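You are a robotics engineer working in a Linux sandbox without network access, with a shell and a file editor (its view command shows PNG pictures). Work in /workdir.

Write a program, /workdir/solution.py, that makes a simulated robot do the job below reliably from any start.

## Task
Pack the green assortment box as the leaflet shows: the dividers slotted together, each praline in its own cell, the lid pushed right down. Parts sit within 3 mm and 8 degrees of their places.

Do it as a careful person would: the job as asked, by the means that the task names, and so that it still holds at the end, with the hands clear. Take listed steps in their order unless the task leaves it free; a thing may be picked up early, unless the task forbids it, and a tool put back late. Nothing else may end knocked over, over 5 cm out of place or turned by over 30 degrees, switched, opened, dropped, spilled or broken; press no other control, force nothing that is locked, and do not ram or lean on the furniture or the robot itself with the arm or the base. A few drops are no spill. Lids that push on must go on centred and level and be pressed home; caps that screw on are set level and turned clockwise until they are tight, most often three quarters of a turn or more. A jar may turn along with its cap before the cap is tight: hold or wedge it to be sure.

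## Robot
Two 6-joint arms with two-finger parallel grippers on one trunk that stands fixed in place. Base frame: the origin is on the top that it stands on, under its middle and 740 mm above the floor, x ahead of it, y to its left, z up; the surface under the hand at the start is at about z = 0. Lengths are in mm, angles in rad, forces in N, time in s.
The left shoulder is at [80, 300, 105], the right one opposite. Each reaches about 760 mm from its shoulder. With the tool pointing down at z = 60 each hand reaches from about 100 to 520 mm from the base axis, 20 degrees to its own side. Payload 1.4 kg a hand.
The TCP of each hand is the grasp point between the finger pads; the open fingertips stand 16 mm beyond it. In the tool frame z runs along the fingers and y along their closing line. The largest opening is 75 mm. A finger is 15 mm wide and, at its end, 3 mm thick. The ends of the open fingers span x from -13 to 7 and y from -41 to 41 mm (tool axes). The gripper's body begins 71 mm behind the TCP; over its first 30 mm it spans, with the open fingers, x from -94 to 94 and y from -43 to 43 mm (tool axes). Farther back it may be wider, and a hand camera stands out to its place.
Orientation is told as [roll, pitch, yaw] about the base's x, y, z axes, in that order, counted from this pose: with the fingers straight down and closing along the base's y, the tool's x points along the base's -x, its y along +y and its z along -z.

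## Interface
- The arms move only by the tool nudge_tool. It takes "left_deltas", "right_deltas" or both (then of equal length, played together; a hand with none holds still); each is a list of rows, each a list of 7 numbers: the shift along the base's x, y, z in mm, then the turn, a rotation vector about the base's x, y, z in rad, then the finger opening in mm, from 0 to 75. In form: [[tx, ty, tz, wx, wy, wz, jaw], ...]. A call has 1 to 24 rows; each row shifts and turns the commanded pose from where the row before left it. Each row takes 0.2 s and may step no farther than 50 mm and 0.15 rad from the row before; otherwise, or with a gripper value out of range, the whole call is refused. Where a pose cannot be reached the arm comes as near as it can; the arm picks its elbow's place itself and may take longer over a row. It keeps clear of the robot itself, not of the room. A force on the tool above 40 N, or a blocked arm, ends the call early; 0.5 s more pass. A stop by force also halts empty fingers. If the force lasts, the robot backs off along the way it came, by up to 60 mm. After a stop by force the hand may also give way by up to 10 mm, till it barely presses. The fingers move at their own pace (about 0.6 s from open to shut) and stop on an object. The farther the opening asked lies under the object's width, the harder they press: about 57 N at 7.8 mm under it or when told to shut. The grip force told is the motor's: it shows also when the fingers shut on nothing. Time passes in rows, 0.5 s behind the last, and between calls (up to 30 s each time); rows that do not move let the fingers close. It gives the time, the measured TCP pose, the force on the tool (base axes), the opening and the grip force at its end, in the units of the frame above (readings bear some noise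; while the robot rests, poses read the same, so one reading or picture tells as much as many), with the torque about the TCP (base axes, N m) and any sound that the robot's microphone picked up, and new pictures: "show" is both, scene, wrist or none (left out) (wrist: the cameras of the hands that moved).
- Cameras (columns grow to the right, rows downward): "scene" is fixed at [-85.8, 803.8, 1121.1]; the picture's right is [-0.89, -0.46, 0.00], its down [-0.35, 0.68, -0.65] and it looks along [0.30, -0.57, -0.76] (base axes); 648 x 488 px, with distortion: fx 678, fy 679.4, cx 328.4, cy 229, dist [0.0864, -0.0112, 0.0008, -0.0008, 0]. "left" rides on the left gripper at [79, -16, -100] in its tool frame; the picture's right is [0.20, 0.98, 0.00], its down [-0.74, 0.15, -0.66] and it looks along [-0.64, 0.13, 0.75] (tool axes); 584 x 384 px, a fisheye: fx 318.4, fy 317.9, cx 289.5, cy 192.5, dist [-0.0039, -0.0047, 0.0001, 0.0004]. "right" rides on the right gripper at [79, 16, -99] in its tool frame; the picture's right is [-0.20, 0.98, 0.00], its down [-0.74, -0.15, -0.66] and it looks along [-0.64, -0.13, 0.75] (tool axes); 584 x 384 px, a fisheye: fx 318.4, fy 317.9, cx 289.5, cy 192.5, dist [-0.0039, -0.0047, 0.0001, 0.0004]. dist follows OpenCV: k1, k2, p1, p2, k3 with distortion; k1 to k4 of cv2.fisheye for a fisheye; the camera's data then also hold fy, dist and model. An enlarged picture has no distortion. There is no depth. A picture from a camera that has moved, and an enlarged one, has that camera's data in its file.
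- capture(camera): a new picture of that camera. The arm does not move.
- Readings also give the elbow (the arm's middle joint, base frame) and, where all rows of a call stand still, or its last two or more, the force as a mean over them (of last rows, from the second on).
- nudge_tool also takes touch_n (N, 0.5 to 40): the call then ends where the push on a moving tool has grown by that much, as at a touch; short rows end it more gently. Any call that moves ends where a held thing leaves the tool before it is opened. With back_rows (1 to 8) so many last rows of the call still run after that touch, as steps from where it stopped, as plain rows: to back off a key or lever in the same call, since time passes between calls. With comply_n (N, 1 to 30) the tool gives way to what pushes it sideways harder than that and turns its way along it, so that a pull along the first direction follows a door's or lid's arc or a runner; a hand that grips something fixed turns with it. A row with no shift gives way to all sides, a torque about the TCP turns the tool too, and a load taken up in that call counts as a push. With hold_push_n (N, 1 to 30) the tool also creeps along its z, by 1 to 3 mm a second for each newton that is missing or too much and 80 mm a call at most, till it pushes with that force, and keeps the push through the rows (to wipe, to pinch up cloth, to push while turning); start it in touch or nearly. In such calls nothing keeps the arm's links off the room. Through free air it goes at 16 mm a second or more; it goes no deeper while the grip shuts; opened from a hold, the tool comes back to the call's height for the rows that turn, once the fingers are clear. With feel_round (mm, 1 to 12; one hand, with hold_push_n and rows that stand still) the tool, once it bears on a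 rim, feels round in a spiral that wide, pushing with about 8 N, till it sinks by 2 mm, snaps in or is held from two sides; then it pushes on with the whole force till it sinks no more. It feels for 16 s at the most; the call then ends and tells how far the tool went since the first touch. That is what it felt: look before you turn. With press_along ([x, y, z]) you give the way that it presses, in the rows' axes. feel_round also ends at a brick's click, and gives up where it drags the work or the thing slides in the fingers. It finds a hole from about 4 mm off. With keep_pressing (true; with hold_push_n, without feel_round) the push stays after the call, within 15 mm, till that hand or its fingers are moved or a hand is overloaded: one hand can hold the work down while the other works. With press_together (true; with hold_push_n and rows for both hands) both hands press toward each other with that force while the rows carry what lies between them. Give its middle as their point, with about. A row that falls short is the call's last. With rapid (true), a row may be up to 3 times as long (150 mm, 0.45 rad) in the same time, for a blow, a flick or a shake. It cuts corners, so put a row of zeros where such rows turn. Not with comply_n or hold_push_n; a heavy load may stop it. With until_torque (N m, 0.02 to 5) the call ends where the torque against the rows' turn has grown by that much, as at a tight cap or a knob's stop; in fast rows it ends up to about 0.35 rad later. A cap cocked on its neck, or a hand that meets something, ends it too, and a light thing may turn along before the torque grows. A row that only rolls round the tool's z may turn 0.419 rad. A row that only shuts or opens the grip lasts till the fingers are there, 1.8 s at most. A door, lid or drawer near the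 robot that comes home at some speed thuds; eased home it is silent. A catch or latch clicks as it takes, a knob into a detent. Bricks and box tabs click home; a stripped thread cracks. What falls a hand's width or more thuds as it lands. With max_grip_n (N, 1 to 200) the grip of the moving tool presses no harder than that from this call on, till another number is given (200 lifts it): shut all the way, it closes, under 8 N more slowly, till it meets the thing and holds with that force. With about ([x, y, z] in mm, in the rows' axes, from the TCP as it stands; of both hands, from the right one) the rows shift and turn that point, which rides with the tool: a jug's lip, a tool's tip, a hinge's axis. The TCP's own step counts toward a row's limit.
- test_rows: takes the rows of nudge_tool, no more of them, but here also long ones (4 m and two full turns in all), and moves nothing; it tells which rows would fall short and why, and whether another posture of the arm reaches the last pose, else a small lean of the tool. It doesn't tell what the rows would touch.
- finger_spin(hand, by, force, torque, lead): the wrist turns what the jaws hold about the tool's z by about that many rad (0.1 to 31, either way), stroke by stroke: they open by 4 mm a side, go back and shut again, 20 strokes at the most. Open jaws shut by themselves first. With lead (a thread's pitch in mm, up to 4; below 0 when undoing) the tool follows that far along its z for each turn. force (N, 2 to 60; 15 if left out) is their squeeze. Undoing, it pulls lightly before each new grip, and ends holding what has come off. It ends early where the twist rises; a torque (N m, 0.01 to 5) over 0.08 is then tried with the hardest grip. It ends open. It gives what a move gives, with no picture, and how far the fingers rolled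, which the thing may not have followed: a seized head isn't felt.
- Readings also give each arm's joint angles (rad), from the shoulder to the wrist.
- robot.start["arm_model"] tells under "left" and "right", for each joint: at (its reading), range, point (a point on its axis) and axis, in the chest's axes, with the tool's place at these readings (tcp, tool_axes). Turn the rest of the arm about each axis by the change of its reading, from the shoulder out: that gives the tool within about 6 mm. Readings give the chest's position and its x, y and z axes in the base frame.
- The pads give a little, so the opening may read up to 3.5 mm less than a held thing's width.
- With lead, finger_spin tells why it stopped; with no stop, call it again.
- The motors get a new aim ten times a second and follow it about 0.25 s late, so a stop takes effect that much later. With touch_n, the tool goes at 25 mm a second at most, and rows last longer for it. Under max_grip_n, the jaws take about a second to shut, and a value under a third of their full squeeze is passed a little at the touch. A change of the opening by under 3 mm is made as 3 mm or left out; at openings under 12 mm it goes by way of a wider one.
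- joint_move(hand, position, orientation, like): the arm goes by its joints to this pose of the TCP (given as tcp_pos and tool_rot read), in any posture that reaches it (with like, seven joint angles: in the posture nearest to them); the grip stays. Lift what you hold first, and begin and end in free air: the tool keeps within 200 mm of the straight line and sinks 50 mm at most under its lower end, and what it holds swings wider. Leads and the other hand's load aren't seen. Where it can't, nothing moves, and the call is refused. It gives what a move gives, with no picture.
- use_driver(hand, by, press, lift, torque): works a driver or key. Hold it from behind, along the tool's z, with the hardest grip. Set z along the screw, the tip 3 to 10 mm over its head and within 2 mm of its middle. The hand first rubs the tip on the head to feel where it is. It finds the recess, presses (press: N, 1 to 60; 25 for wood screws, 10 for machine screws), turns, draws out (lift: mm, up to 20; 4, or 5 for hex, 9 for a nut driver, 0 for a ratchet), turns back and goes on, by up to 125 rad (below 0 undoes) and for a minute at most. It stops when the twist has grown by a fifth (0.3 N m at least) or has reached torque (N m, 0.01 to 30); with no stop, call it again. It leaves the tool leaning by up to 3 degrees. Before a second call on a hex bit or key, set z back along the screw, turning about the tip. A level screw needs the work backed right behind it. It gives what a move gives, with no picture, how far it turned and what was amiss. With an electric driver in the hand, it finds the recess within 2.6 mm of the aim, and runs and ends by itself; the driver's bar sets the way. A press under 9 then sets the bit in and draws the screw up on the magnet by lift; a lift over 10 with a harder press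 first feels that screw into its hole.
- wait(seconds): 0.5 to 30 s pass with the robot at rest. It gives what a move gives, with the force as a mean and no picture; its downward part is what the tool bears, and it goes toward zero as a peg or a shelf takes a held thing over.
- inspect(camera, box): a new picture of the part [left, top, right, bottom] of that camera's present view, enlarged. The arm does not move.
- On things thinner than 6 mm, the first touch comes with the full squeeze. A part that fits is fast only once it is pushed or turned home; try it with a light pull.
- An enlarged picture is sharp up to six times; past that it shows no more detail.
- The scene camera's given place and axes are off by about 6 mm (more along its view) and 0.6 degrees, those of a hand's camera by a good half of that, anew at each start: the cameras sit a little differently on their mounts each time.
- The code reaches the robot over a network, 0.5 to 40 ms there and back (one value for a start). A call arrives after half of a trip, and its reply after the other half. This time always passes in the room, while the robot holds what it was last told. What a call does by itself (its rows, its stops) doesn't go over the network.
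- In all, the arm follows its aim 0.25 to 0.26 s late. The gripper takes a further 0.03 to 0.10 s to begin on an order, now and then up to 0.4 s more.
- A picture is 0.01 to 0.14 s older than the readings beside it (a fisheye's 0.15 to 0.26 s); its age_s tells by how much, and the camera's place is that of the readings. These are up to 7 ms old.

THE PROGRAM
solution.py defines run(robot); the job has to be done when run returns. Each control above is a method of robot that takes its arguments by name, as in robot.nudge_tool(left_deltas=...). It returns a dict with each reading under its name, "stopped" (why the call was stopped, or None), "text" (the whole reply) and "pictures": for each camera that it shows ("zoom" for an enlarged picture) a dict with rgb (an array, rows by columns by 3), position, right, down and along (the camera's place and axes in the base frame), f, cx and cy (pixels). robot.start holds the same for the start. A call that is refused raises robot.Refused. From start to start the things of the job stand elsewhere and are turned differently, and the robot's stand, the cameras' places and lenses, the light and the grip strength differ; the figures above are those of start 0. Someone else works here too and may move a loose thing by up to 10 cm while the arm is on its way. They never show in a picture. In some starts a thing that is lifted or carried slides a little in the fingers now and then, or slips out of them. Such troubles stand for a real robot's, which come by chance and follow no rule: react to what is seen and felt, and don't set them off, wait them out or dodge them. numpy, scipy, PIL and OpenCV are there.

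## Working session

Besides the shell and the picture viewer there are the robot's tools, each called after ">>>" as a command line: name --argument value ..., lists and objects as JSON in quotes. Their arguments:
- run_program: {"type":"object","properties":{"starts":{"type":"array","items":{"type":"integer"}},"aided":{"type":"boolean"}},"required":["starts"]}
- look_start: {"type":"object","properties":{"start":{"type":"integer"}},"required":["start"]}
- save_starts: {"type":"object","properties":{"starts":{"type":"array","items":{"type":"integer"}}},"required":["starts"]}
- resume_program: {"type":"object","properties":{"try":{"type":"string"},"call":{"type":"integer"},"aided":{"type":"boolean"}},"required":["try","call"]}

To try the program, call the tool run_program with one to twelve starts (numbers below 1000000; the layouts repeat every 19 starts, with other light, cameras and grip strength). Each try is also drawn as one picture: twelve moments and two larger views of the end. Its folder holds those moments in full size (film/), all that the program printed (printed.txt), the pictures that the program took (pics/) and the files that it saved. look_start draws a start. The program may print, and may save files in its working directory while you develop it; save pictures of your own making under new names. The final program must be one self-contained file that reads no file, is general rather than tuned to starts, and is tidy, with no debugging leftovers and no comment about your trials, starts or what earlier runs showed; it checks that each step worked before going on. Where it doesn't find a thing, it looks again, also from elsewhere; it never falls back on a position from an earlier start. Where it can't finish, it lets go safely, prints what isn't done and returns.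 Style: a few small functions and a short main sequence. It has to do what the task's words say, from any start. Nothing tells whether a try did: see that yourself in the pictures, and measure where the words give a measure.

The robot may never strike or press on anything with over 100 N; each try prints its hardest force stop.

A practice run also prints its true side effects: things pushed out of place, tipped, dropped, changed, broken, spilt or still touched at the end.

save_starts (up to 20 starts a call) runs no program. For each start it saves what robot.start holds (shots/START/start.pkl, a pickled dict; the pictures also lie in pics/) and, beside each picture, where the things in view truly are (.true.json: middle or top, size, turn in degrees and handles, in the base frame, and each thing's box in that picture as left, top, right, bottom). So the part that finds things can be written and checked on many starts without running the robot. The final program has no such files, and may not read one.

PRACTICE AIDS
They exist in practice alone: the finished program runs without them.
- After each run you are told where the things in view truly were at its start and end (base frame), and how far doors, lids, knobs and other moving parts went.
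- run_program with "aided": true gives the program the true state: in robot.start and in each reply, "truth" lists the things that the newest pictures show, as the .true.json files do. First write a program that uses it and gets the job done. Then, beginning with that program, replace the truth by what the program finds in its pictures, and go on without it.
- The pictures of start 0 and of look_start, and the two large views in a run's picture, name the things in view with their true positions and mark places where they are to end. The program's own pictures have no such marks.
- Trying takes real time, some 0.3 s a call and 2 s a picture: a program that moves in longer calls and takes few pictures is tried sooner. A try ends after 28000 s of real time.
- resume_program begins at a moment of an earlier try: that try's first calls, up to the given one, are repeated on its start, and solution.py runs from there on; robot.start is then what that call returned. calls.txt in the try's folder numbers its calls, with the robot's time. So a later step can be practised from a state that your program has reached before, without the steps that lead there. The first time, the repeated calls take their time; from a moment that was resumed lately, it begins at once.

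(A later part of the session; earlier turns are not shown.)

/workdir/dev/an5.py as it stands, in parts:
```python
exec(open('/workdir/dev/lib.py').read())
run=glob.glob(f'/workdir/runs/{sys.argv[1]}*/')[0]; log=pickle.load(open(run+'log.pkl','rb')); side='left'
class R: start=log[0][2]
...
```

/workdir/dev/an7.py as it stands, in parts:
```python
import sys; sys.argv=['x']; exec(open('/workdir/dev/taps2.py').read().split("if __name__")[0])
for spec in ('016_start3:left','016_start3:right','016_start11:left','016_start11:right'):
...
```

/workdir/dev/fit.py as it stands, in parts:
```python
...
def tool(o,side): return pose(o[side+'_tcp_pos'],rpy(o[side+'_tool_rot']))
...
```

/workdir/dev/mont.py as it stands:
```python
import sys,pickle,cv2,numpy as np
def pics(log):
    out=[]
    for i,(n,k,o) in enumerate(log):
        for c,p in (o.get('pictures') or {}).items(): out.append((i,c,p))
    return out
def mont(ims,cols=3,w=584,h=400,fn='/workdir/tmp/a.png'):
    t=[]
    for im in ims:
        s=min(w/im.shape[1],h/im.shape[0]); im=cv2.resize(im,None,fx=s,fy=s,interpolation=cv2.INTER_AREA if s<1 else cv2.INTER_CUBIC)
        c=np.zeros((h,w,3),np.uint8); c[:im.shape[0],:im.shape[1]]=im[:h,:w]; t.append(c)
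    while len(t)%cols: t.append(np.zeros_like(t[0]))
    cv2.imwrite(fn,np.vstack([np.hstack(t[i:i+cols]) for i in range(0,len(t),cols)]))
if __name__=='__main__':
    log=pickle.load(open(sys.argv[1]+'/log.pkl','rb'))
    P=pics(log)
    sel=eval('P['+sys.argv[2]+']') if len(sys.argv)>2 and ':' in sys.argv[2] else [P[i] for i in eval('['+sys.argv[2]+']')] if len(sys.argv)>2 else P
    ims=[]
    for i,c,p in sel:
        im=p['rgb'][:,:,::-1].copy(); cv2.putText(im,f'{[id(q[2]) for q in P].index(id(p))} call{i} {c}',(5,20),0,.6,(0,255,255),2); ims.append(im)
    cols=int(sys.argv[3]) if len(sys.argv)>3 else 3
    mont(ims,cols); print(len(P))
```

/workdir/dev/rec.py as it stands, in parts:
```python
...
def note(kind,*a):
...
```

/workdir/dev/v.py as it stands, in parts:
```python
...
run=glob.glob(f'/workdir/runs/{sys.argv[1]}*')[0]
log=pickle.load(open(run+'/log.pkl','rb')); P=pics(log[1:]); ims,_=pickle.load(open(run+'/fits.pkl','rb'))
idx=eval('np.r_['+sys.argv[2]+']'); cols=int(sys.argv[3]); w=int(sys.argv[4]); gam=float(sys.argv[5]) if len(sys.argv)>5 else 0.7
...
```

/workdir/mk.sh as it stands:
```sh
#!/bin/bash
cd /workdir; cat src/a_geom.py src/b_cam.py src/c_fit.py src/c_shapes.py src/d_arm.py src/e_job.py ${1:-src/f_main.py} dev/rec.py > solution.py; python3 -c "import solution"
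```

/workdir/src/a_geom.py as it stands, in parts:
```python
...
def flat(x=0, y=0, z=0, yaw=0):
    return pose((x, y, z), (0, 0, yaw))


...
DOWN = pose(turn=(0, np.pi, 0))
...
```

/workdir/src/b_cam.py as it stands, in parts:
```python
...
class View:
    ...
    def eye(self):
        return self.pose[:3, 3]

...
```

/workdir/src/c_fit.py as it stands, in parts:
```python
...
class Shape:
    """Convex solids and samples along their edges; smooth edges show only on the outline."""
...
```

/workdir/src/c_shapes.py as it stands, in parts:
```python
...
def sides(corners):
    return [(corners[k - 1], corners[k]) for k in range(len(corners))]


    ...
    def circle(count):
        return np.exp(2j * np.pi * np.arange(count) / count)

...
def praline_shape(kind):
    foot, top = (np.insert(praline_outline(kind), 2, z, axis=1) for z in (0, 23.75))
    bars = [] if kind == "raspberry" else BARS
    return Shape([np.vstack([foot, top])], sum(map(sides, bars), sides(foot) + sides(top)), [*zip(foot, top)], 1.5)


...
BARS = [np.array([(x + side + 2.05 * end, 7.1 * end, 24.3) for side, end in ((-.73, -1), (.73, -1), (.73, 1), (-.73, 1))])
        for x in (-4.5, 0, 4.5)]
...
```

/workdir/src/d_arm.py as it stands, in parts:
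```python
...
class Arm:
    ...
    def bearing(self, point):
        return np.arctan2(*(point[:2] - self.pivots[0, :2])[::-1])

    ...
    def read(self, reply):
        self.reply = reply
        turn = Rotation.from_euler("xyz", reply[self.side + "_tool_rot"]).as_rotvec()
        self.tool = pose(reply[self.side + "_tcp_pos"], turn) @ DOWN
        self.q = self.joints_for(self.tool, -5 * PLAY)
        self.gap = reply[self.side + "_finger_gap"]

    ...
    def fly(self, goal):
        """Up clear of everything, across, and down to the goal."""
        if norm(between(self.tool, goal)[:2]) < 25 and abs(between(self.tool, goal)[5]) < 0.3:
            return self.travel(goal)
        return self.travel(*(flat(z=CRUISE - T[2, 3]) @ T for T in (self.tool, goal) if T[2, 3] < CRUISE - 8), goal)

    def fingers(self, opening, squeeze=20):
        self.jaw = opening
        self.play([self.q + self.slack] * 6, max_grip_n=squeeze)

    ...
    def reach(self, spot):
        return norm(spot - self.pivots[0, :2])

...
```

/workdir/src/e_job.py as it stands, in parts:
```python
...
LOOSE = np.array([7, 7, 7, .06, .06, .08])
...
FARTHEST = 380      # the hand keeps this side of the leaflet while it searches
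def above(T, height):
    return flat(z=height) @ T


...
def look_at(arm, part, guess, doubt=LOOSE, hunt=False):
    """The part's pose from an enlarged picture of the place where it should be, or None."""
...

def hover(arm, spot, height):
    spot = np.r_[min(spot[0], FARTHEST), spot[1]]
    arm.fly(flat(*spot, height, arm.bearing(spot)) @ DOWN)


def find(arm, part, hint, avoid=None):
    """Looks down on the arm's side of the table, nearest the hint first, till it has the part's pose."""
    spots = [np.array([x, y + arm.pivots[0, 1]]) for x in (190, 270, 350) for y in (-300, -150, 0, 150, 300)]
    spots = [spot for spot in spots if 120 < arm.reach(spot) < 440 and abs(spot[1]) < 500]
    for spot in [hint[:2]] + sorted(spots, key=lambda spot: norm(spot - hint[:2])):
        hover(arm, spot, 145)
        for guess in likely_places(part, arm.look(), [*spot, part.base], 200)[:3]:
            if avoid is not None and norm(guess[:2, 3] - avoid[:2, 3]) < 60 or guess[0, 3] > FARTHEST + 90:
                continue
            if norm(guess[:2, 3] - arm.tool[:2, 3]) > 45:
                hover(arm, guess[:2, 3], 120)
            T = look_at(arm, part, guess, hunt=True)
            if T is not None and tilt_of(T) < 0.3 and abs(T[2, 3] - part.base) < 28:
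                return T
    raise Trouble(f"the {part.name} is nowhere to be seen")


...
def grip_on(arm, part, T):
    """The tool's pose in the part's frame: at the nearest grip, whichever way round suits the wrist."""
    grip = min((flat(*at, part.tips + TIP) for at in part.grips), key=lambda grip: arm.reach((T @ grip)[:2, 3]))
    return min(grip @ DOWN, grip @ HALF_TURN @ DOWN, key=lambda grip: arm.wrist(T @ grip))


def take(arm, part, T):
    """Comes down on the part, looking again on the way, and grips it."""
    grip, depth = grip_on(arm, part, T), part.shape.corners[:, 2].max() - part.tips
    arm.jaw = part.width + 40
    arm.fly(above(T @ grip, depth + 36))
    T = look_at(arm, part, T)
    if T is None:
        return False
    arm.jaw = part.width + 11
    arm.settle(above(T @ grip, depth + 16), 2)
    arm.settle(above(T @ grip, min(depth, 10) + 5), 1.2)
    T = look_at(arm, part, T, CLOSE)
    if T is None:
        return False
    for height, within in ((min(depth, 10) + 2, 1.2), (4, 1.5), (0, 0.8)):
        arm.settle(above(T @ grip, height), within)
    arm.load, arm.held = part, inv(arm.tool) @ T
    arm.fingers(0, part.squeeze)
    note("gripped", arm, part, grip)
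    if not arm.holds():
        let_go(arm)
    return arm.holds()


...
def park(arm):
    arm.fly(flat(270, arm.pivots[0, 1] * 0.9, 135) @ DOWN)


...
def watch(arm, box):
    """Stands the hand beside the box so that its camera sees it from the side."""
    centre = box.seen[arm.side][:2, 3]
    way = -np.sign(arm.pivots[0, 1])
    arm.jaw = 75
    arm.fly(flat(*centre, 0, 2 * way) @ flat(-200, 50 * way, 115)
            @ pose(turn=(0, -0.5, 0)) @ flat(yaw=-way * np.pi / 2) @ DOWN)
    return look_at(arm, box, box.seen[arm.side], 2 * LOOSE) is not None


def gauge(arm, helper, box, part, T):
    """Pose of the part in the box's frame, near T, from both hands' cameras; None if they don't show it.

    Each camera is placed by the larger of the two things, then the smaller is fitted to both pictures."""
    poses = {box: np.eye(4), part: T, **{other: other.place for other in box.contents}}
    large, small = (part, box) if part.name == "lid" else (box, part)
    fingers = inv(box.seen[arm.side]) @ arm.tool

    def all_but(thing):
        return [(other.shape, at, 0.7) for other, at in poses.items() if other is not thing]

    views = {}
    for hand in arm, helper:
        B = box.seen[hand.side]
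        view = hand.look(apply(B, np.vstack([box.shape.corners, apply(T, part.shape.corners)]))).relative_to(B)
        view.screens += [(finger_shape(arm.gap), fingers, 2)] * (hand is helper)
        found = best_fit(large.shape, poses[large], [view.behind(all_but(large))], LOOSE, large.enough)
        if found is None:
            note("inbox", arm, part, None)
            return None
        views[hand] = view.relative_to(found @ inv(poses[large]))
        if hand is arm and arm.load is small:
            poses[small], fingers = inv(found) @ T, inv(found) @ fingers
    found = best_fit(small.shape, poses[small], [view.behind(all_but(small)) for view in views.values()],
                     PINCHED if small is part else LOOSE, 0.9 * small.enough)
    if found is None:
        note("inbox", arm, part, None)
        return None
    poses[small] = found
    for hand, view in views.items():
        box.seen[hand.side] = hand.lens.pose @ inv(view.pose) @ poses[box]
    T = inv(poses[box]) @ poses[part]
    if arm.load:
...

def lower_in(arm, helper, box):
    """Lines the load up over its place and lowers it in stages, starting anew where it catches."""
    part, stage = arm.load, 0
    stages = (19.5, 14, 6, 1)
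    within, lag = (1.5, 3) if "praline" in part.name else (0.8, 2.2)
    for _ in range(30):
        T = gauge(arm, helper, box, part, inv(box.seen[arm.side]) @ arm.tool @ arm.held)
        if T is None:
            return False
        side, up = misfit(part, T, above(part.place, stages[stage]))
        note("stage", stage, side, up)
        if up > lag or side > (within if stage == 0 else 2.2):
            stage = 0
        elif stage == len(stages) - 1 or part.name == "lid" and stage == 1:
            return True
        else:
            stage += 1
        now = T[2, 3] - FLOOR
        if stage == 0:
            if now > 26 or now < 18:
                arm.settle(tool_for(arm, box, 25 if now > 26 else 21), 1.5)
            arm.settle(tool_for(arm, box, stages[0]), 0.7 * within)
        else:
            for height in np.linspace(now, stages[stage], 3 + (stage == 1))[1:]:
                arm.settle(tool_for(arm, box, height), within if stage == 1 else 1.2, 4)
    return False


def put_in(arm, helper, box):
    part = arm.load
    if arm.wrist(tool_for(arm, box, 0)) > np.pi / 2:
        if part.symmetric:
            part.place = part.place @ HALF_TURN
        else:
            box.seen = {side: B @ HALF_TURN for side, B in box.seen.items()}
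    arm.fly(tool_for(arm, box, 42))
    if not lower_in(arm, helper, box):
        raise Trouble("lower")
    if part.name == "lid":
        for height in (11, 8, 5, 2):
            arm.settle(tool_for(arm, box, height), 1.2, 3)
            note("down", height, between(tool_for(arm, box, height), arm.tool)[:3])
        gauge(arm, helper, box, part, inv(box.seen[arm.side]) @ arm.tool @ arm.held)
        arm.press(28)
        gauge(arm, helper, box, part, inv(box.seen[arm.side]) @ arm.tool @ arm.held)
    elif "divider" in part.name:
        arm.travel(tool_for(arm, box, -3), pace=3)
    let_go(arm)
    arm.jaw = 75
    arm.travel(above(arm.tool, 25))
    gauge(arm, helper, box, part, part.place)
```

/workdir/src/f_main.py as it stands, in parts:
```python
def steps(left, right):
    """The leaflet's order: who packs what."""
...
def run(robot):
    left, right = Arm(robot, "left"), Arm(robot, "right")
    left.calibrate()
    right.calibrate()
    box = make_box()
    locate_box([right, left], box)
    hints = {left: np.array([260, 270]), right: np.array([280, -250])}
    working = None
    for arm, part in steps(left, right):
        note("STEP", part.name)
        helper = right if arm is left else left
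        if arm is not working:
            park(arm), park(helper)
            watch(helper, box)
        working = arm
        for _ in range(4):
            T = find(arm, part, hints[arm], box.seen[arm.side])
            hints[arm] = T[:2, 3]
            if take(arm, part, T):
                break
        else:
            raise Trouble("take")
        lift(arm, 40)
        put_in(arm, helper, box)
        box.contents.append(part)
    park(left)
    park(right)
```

View /workdir/tmp/b.png

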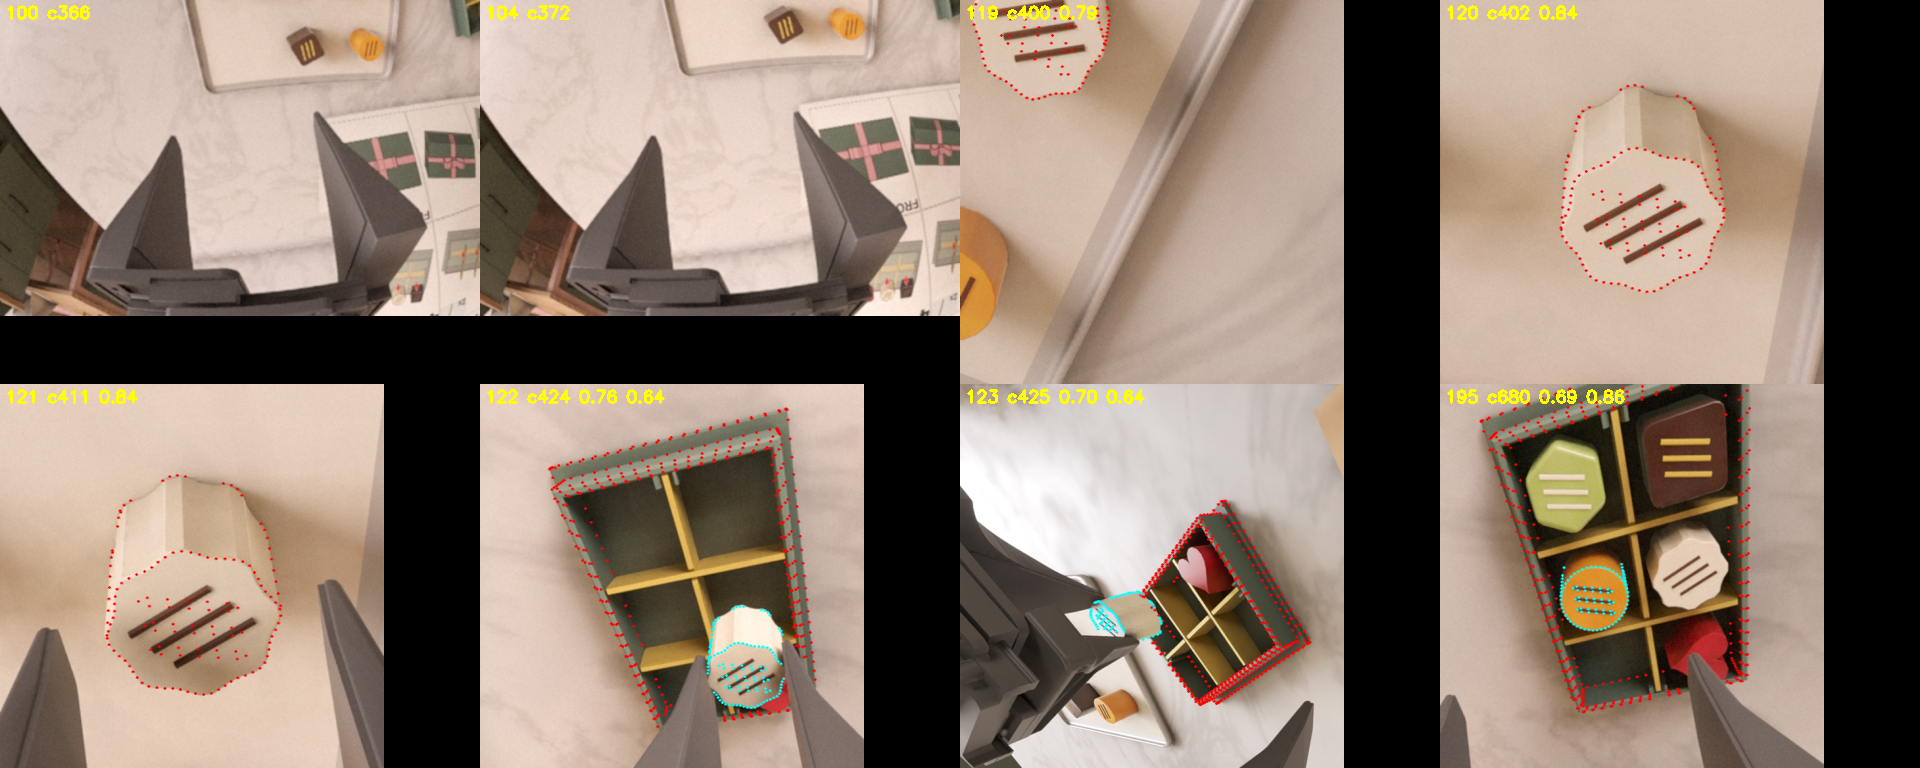

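View /workdir/tmp/a.png

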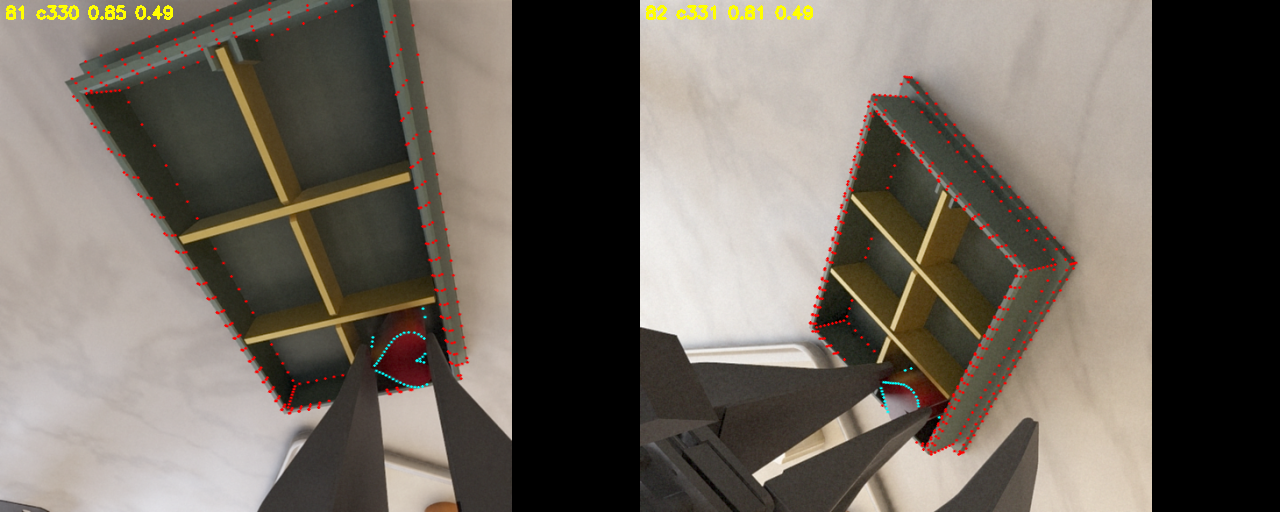

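```bash
cd /workdir && cat > dev/z.py <<'E'
import sys,pickle,cv2,glob,numpy as np
sys.path.insert(0,'/workdir/dev')
from mont import mont,pics
# usage: z.py RUN "idx" cols width [gamma] : crops round the last fit in each picture, plain and dotted
run=glob.glob(f'/workdir/runs/{sys.argv[1]}*')[0]
log=pickle.load(open(run+'/log.pkl','rb')); P=pics(log[1:]); ims,_=pickle.load(open(run+'/fits.pkl','rb'))
idx=eval('np.r_['+sys.argv[2]+']'); cols=int(sys.argv[3]); w=int(sys.argv[4]); gam=float(sys.argv[5]) if len(sys.argv)>5 else 0.7
out=[]
for j in idx:
    i,c,p=P[j]; im=(255*(p['rgb'][:,:,::-1]/255.)**gam).astype(np.uint8); k,q,px,o=[a for a in ims if a[0]==j][-1]
    m=(px.min(0)+px.max(0))/2; s=w/(np.ptp(px,axis=0).max()*1.3); M=np.float32([[s,0,w/2-s*m[0]],[0,s,w/2-s*m[1]]])
    im=cv2.warpAffine(im,M,(w,w),flags=cv2.INTER_CUBIC)
    for a,b in zip(px,o): cv2.circle(im,tuple(np.round(((a-m)*s+w/2)*16).astype(int)),20,(0,0,255) if b else (255,255,0),-1,cv2.LINE_AA,4)
    cv2.putText(im,f'{j} c{i+1} {q:.2f}',(5,18),0,.55,(0,255,255),2); out.append(im)
mont(out,cols,w,w)
E
python3 dev/z.py 017_start3 "120,177,178,189,190,193,194,195" 4 450
```

```text
(no output)
```

View /workdir/tmp/a.png

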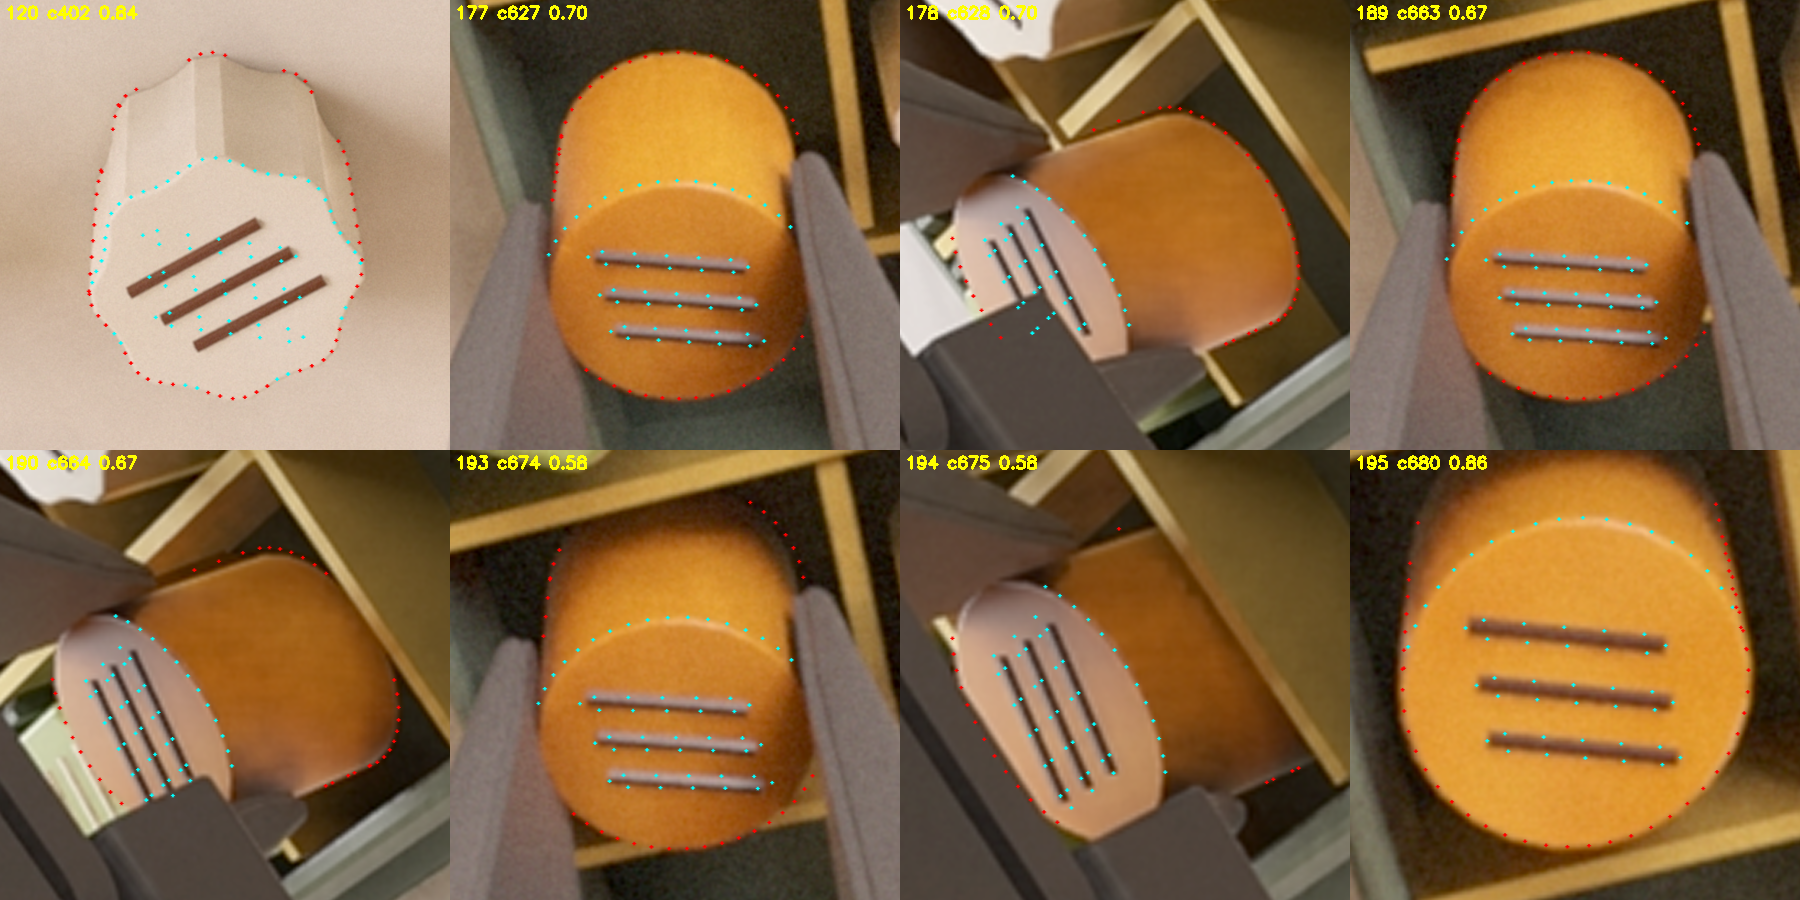

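```bash
cd /workdir && python3 - <<'E'
p='/workdir/src/c_shapes.py'; s=open(p).read()
s=s.replace('''    bars = [] if kind == "raspberry" else BARS
    return Shape([np.vstack([foot, top])], sum(map(sides, bars), sides(foot) + sides(top)), [*zip(foot, top)], 1.5)''','''    bars = [] if kind == "raspberry" else [np.linspace(*edge, 8) for bar in BARS for edge in sides(bar)[::2]]
    marks = [piece for line in bars for piece in zip(line, line[1:])] + [edge for bar in BARS for edge in sides(bar)[1::2] if bars]
    return Shape([np.vstack([foot, top])], sides(foot) + sides(top) + marks, [*zip(foot, top)], 1.5)''')
open(p,'w').write(s)
p='/workdir/src/e_job.py'; s=open(p).read()
s=s.replace('''def hover(arm, spot, height):
    spot = np.r_[min(spot[0], FARTHEST), spot[1]]
    arm.fly(flat(*spot, height, arm.bearing(spot)) @ DOWN)
''','''def hover(arm, spot, height, short):
    """Stands the hand so far short of the spot, which its camera then sees between the fingers."""
    spot = np.r_[min(spot[0], FARTHEST), spot[1]]
    arm.fly(flat(*spot, height, arm.bearing(spot)) @ flat(-min(short, arm.reach(spot) - 150)) @ DOWN)
''')
s=s.replace("hover(arm, spot, 145)","hover(arm, spot, 150, 70)")
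s=s.replace('''            if norm(guess[:2, 3] - arm.tool[:2, 3]) > 45:
                hover(arm, guess[:2, 3], 120)
''','''            hover(arm, guess[:2, 3], 120, 25)
''')
s=s.replace('''    arm.fly(above(T @ grip, depth + 36))
    T = look_at(arm, part, T)
    if T is None:
        return False
''','''    arm.fly(above(T @ grip, depth + 36))
    T = look_at(arm, part, T, hunt="praline" in part.name)
    if T is None:
        return False
    grip = grip_on(arm, part, T)
''')
s=s.replace("flat(-200, 50 * way, 115)","flat(-220, 50 * way, 115)")
s=s.replace("def gauge(arm, helper, box, part, T):","def gauge(hands, box, part, T):")
s=s.replace('''    poses = {box: np.eye(4), part: T,''','''    arm, poses = hands[0], {box: np.eye(4), part: T,''')
s=s.replace("for hand in arm, helper:","for hand in hands:").replace("* (hand is helper)","* (hand is not arm)")
s=s.replace("PINCHED if small is part else LOOSE, 0.9 * small.enough)","PINCHED if small is part else LOOSE, 0.45)")
s=s.replace("gauge(arm, helper, box","gauge(hands, box")
s=s.replace("def lower_in(arm, helper, box):","def lower_in(hands, box):").replace("    part, stage = arm.load, 0\n","    arm, part, stage = hands[0], hands[0].load, 0\n")
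s=s.replace("def put_in(arm, helper, box):\n    part = arm.load\n","def put_in(hands, box):\n    arm, part = hands[0], hands[0].load\n").replace("lower_in(arm, helper, box)","lower_in(hands, box)")
s=s.replace("side > (within if stage == 0 else 2.2)","side > (within if stage == 0 else 2.8)")
open(p,'w').write(s)
p='/workdir/src/f_main.py'; s=open(p).read()
s=s.replace('''        helper = right if arm is left else left
        if arm is not working:
            park(arm), park(helper)
            watch(helper, box)
''','''        hands = [left, right] if arm is left else [right]
        if arm is not working:
            park(left), park(right)
            if arm is left:
                note("watch", watch(right, box))
''').replace("put_in(arm, helper, box)","put_in(hands, box)")
open(p,'w').write(s)
open('/workdir/dev/m_lid.py','w').write(s.replace("in steps(left, right):","in list(steps(left, right))[-1:]:"))
E
./mk.sh dev/m_lid.py; python3 -c "
import sys; sys.path.insert(0,'/workdir'); import solution as S; s=S.praline_shape('orange'); print(len(s.points), s.sharp.sum()); print(S.sides(S.BARS[0]))"
```

```text
354 186
[(array([-3.18,  7.1 , 24.3 ]), array([-7.28, -7.1 , 24.3 ])), (array([-7.28, -7.1 , 24.3 ]), array([-5.82, -7.1 , 24.3 ])), (array([-5.82, -7.1 , 24.3 ]), array([-1.72,  7.1 , 24.3 ])), (array([-1.72,  7.1 , 24.3 ]), array([-3.18,  7.1 , 24.3 ]))]
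```

>>> run_program --starts '[3,1,12]' --aided true

```text
start 3: the program ran to its end; ended at 105 s after 104 calls; force stops 0; side effects: none; picture: runs/018_start3/film.png
truly, at the start (base frame, mm): assortment box middle [278.0, -2.0, 11.0], turned -70.0 degrees; long divider middle [283.0, 239.0, 14.0], turned -73.0 degrees; short divider middle [206.0, 217.0, 14.0], turned -73.0 degrees; short divider middle [245.0, 228.0, 14.0], turned -73.0 degrees; dark praline middle [333.0, -239.0, 16.0], turned -68.0 degrees; white praline middle [273.0, -173.0, 16.0], turned -136.0 degrees; raspberry praline middle [327.0, -299.0, 16.0], turned -51.0 degrees; pistachio praline middle [261.0, -293.0, 16.0], turned -102.0 degrees; orange praline middle [339.0, -180.0, 16.0], turned -85.0 degrees; violet praline middle [268.0, -233.0, 16.0], turned -119.0 degrees; assortment box lid middle [342.0, 257.0, 35.0], turned -73.0 degrees; praline tray middle [300.0, -236.0, 4.0], turned -96.0 degrees; divider rack middle [278.0, 238.0, 5.0], turned -73.0 degrees; leaflet middle [524.0, -21.0, 133.0], turned -90.0 degrees; roof rack middle [141.0, -270.0, -182.0], turned -90.0 degrees
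truly, at the end (base frame, mm): assortment box middle [278.0, -2.0, 11.0], turned -70.0 degrees; long divider middle [283.0, 239.0, 14.0], turned -73.0 degrees; short divider middle [206.0, 217.0, 14.0], turned -73.0 degrees; short divider middle [245.0, 228.0, 14.0], turned -73.0 degrees; dark praline middle [333.0, -239.0, 16.0], turned -68.0 degrees; white praline middle [273.0, -173.0, 16.0], turned -136.0 degrees; raspberry praline middle [327.0, -299.0, 16.0], turned -51.0 degrees; pistachio praline middle [261.0, -293.0, 16.0], turned -102.0 degrees; orange praline middle [339.0, -180.0, 16.0], turned -85.0 degrees; violet praline middle [268.0, -233.0, 16.0], turned -119.0 degrees; assortment box lid middle [277.0, -2.0, 29.0], turned -70.0 degrees; divider rack middle [278.0, 238.0, 5.0], turned -73.0 degrees; praline tray middle [300.0, -236.0, 4.0], turned -96.0 degrees; roof rack middle [141.0, -270.0, -182.0], turned -90.0 degrees; leaflet middle [524.0, -21.0, 133.0], turned -90.0 degrees

start 1: the program ran to its end; ended at 110 s after 108 calls; force stops 0; side effects: none; picture: runs/018_start1/film.png
truly, at the start (base frame, mm): assortment box middle [268.0, 1.0, 11.0], turned 126.0 degrees; long divider middle [311.0, 286.0, 14.0], turned -106.0 degrees; short divider middle [234.0, 308.0, 14.0], turned -106.0 degrees; short divider middle [273.0, 297.0, 14.0], turned -106.0 degrees; dark praline middle [327.0, -233.0, 16.0], turned -72.0 degrees; white praline middle [272.0, -163.0, 16.0], turned -140.0 degrees; raspberry praline middle [316.0, -292.0, 16.0], turned -55.0 degrees; pistachio praline middle [251.0, -281.0, 16.0], turned -106.0 degrees; orange praline middle [337.0, -174.0, 16.0], turned -89.0 degrees; violet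 praline middle [262.0, -222.0, 16.0], turned -123.0 degrees; assortment box lid middle [425.0, 353.0, 32.0], turned 76.0 degrees; divider rack middle [306.0, 287.0, 5.0], turned -106.0 degrees; praline tray middle [294.0, -227.0, 4.0], turned -100.0 degrees; leaflet middle [546.0, -66.0, 133.0], turned -82.0 degrees; wall rack middle [141.0, 270.0, -182.0], turned -90.0 degrees; roof rack middle [141.0, -270.0, -182.0], turned -90.0 degrees
truly, at the end (base frame, mm): assortment box middle [268.0, 2.0, 11.0], turned 125.0 degrees; long divider middle [311.0, 286.0, 14.0], turned -106.0 degrees; short divider middle [234.0, 308.0, 14.0], turned -106.0 degrees; short divider middle [273.0, 297.0, 14.0], turned -106.0 degrees; dark praline middle [327.0, -233.0, 16.0], turned -72.0 degrees; white praline middle [272.0, -163.0, 16.0], turned -140.0 degrees; raspberry praline middle [316.0, -292.0, 16.0], turned -55.0 degrees; pistachio praline middle [251.0, -281.0, 16.0], turned -106.0 degrees; orange praline middle [337.0, -174.0, 16.0], turned -89.0 degrees; violet praline middle [262.0, -222.0, 16.0], turned -123.0 degrees; assortment box lid middle [269.0, 1.0, 29.0], turned -55.0 degrees; divider rack middle [306.0, 287.0, 5.0], turned -106.0 degrees; praline tray middle [294.0, -227.0, 4.0], turned -100.0 degrees; leaflet middle [541.0, -126.0, 133.0], turned -73.0 degrees; wall rack middle [141.0, 270.0, -182.0], turned -90.0 degrees; roof rack middle [141.0, -270.0, -182.0], turned -90.0 degrees

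start 12: the program ran to its end; ended at 90 s after 86 calls; force stops 0; side effects: none; picture: runs/018_start12/film.png
truly, at the start (base frame, mm): assortment box middle [304.0, 2.0, 11.0], turned -47.0 degrees; long divider middle [297.0, 266.0, 14.0], turned -100.0 degrees; short divider middle [219.0, 280.0, 14.0], turned -100.0 degrees; short divider middle [258.0, 273.0, 14.0], turned -100.0 degrees; dark praline middle [339.0, -245.0, 16.0], turned -62.0 degrees; white praline middle [273.0, -185.0, 16.0], turned -130.0 degrees; raspberry praline middle [339.0, -305.0, 16.0], turned -45.0 degrees; pistachio praline middle [273.0, -305.0, 16.0], turned -96.0 degrees; orange praline middle [339.0, -185.0, 16.0], turned -79.0 degrees; violet praline middle [273.0, -245.0, 16.0], turned -113.0 degrees; assortment box lid middle [403.0, 298.0, 34.0], turned -161.0 degrees; divider rack middle [292.0, 267.0, 5.0], turned -100.0 degrees; praline tray middle [306.0, -245.0, 4.0], turned -90.0 degrees; leaflet middle [568.0, -22.0, 133.0], turned -90.0 degrees
truly, at the end (base frame, mm): assortment box middle [304.0, 2.0, 11.0], turned -47.0 degrees; long divider middle [297.0, 266.0, 14.0], turned -100.0 degrees; short divider middle [219.0, 280.0, 14.0], turned -100.0 degrees; short divider middle [258.0, 273.0, 14.0], turned -100.0 degrees; dark praline middle [339.0, -245.0, 16.0], turned -62.0 degrees; white praline middle [273.0, -185.0, 16.0], turned -130.0 degrees; raspberry praline middle [339.0, -305.0, 16.0], turned -45.0 degrees; pistachio praline middle [273.0, -305.0, 16.0], turned -96.0 degrees; orange praline middle [339.0, -185.0, 16.0], turned -79.0 degrees; violet praline middle [273.0, -245.0, 16.0], turned -113.0 degrees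; assortment box lid middle [304.0, 3.0, 29.0], turned 133.0 degrees; divider rack middle [292.0, 267.0, 5.0], turned -100.0 degrees; praline tray middle [306.0, -245.0, 4.0], turned -90.0 degrees; leaflet middle [568.0, -22.0, 133.0], turned -90.0 degrees
```

```bash
cd /workdir && cat mk.sh && wc -l src/*.py dev/*.py && ls runs | tail -30
```

```text
#!/bin/bash
cd /workdir; cat src/a_geom.py src/b_cam.py src/c_fit.py src/c_shapes.py src/d_arm.py src/e_job.py ${1:-src/f_main.py} dev/rec.py > solution.py; python3 -c "import solution"
    61 src/a_geom.py
    53 src/b_cam.py
   157 src/c_fit.py
   154 src/c_shapes.py
   177 src/d_arm.py
   250 src/e_job.py
    41 src/f_main.py
    16 dev/an1.py
    10 dev/an2.py
    13 dev/an3.py
    11 dev/an4.py
    10 dev/an5.py
    25 dev/an6.py
    10 dev/an7.py
    92 dev/base.py
   170 dev/d_arm_old.py
   150 dev/fit.py
    21 dev/lay.py
    54 dev/lib.py
     9 dev/m.py
    41 dev/m_lid.py
    43 dev/m_settle.py
    22 dev/mont.py
    22 dev/plot.py
    39 dev/rec.py
    41 dev/t1.py
    25 dev/t10.py
    32 dev/t11.py
    17 dev/t12.py
    16 dev/t13.py
    15 dev/t14.py
    14 dev/t2.py
    20 dev/t3.py
    20 dev/t4.py
    11 dev/t5.py
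    12 dev/t6.py
    20 dev/t7.py
     8 dev/t8.py
    26 dev/t9.py
    14 dev/taps.py
    25 dev/taps2.py
    25 dev/taps3.py
    18 dev/v.py
    19 dev/ws.py
    15 dev/z.py
  2044 total
002_start7
003_start7
004_start10
004_start14
004_start16
004_start6
005_start0
006_start0
007_start0
008_start0
009_start1
010_start14
011_start11
012_start3
013_start3
014_start3
015_start2
015_start3
016_start11
016_start3
017_start3
017_start5
018_start1
018_start12
018_start3
```

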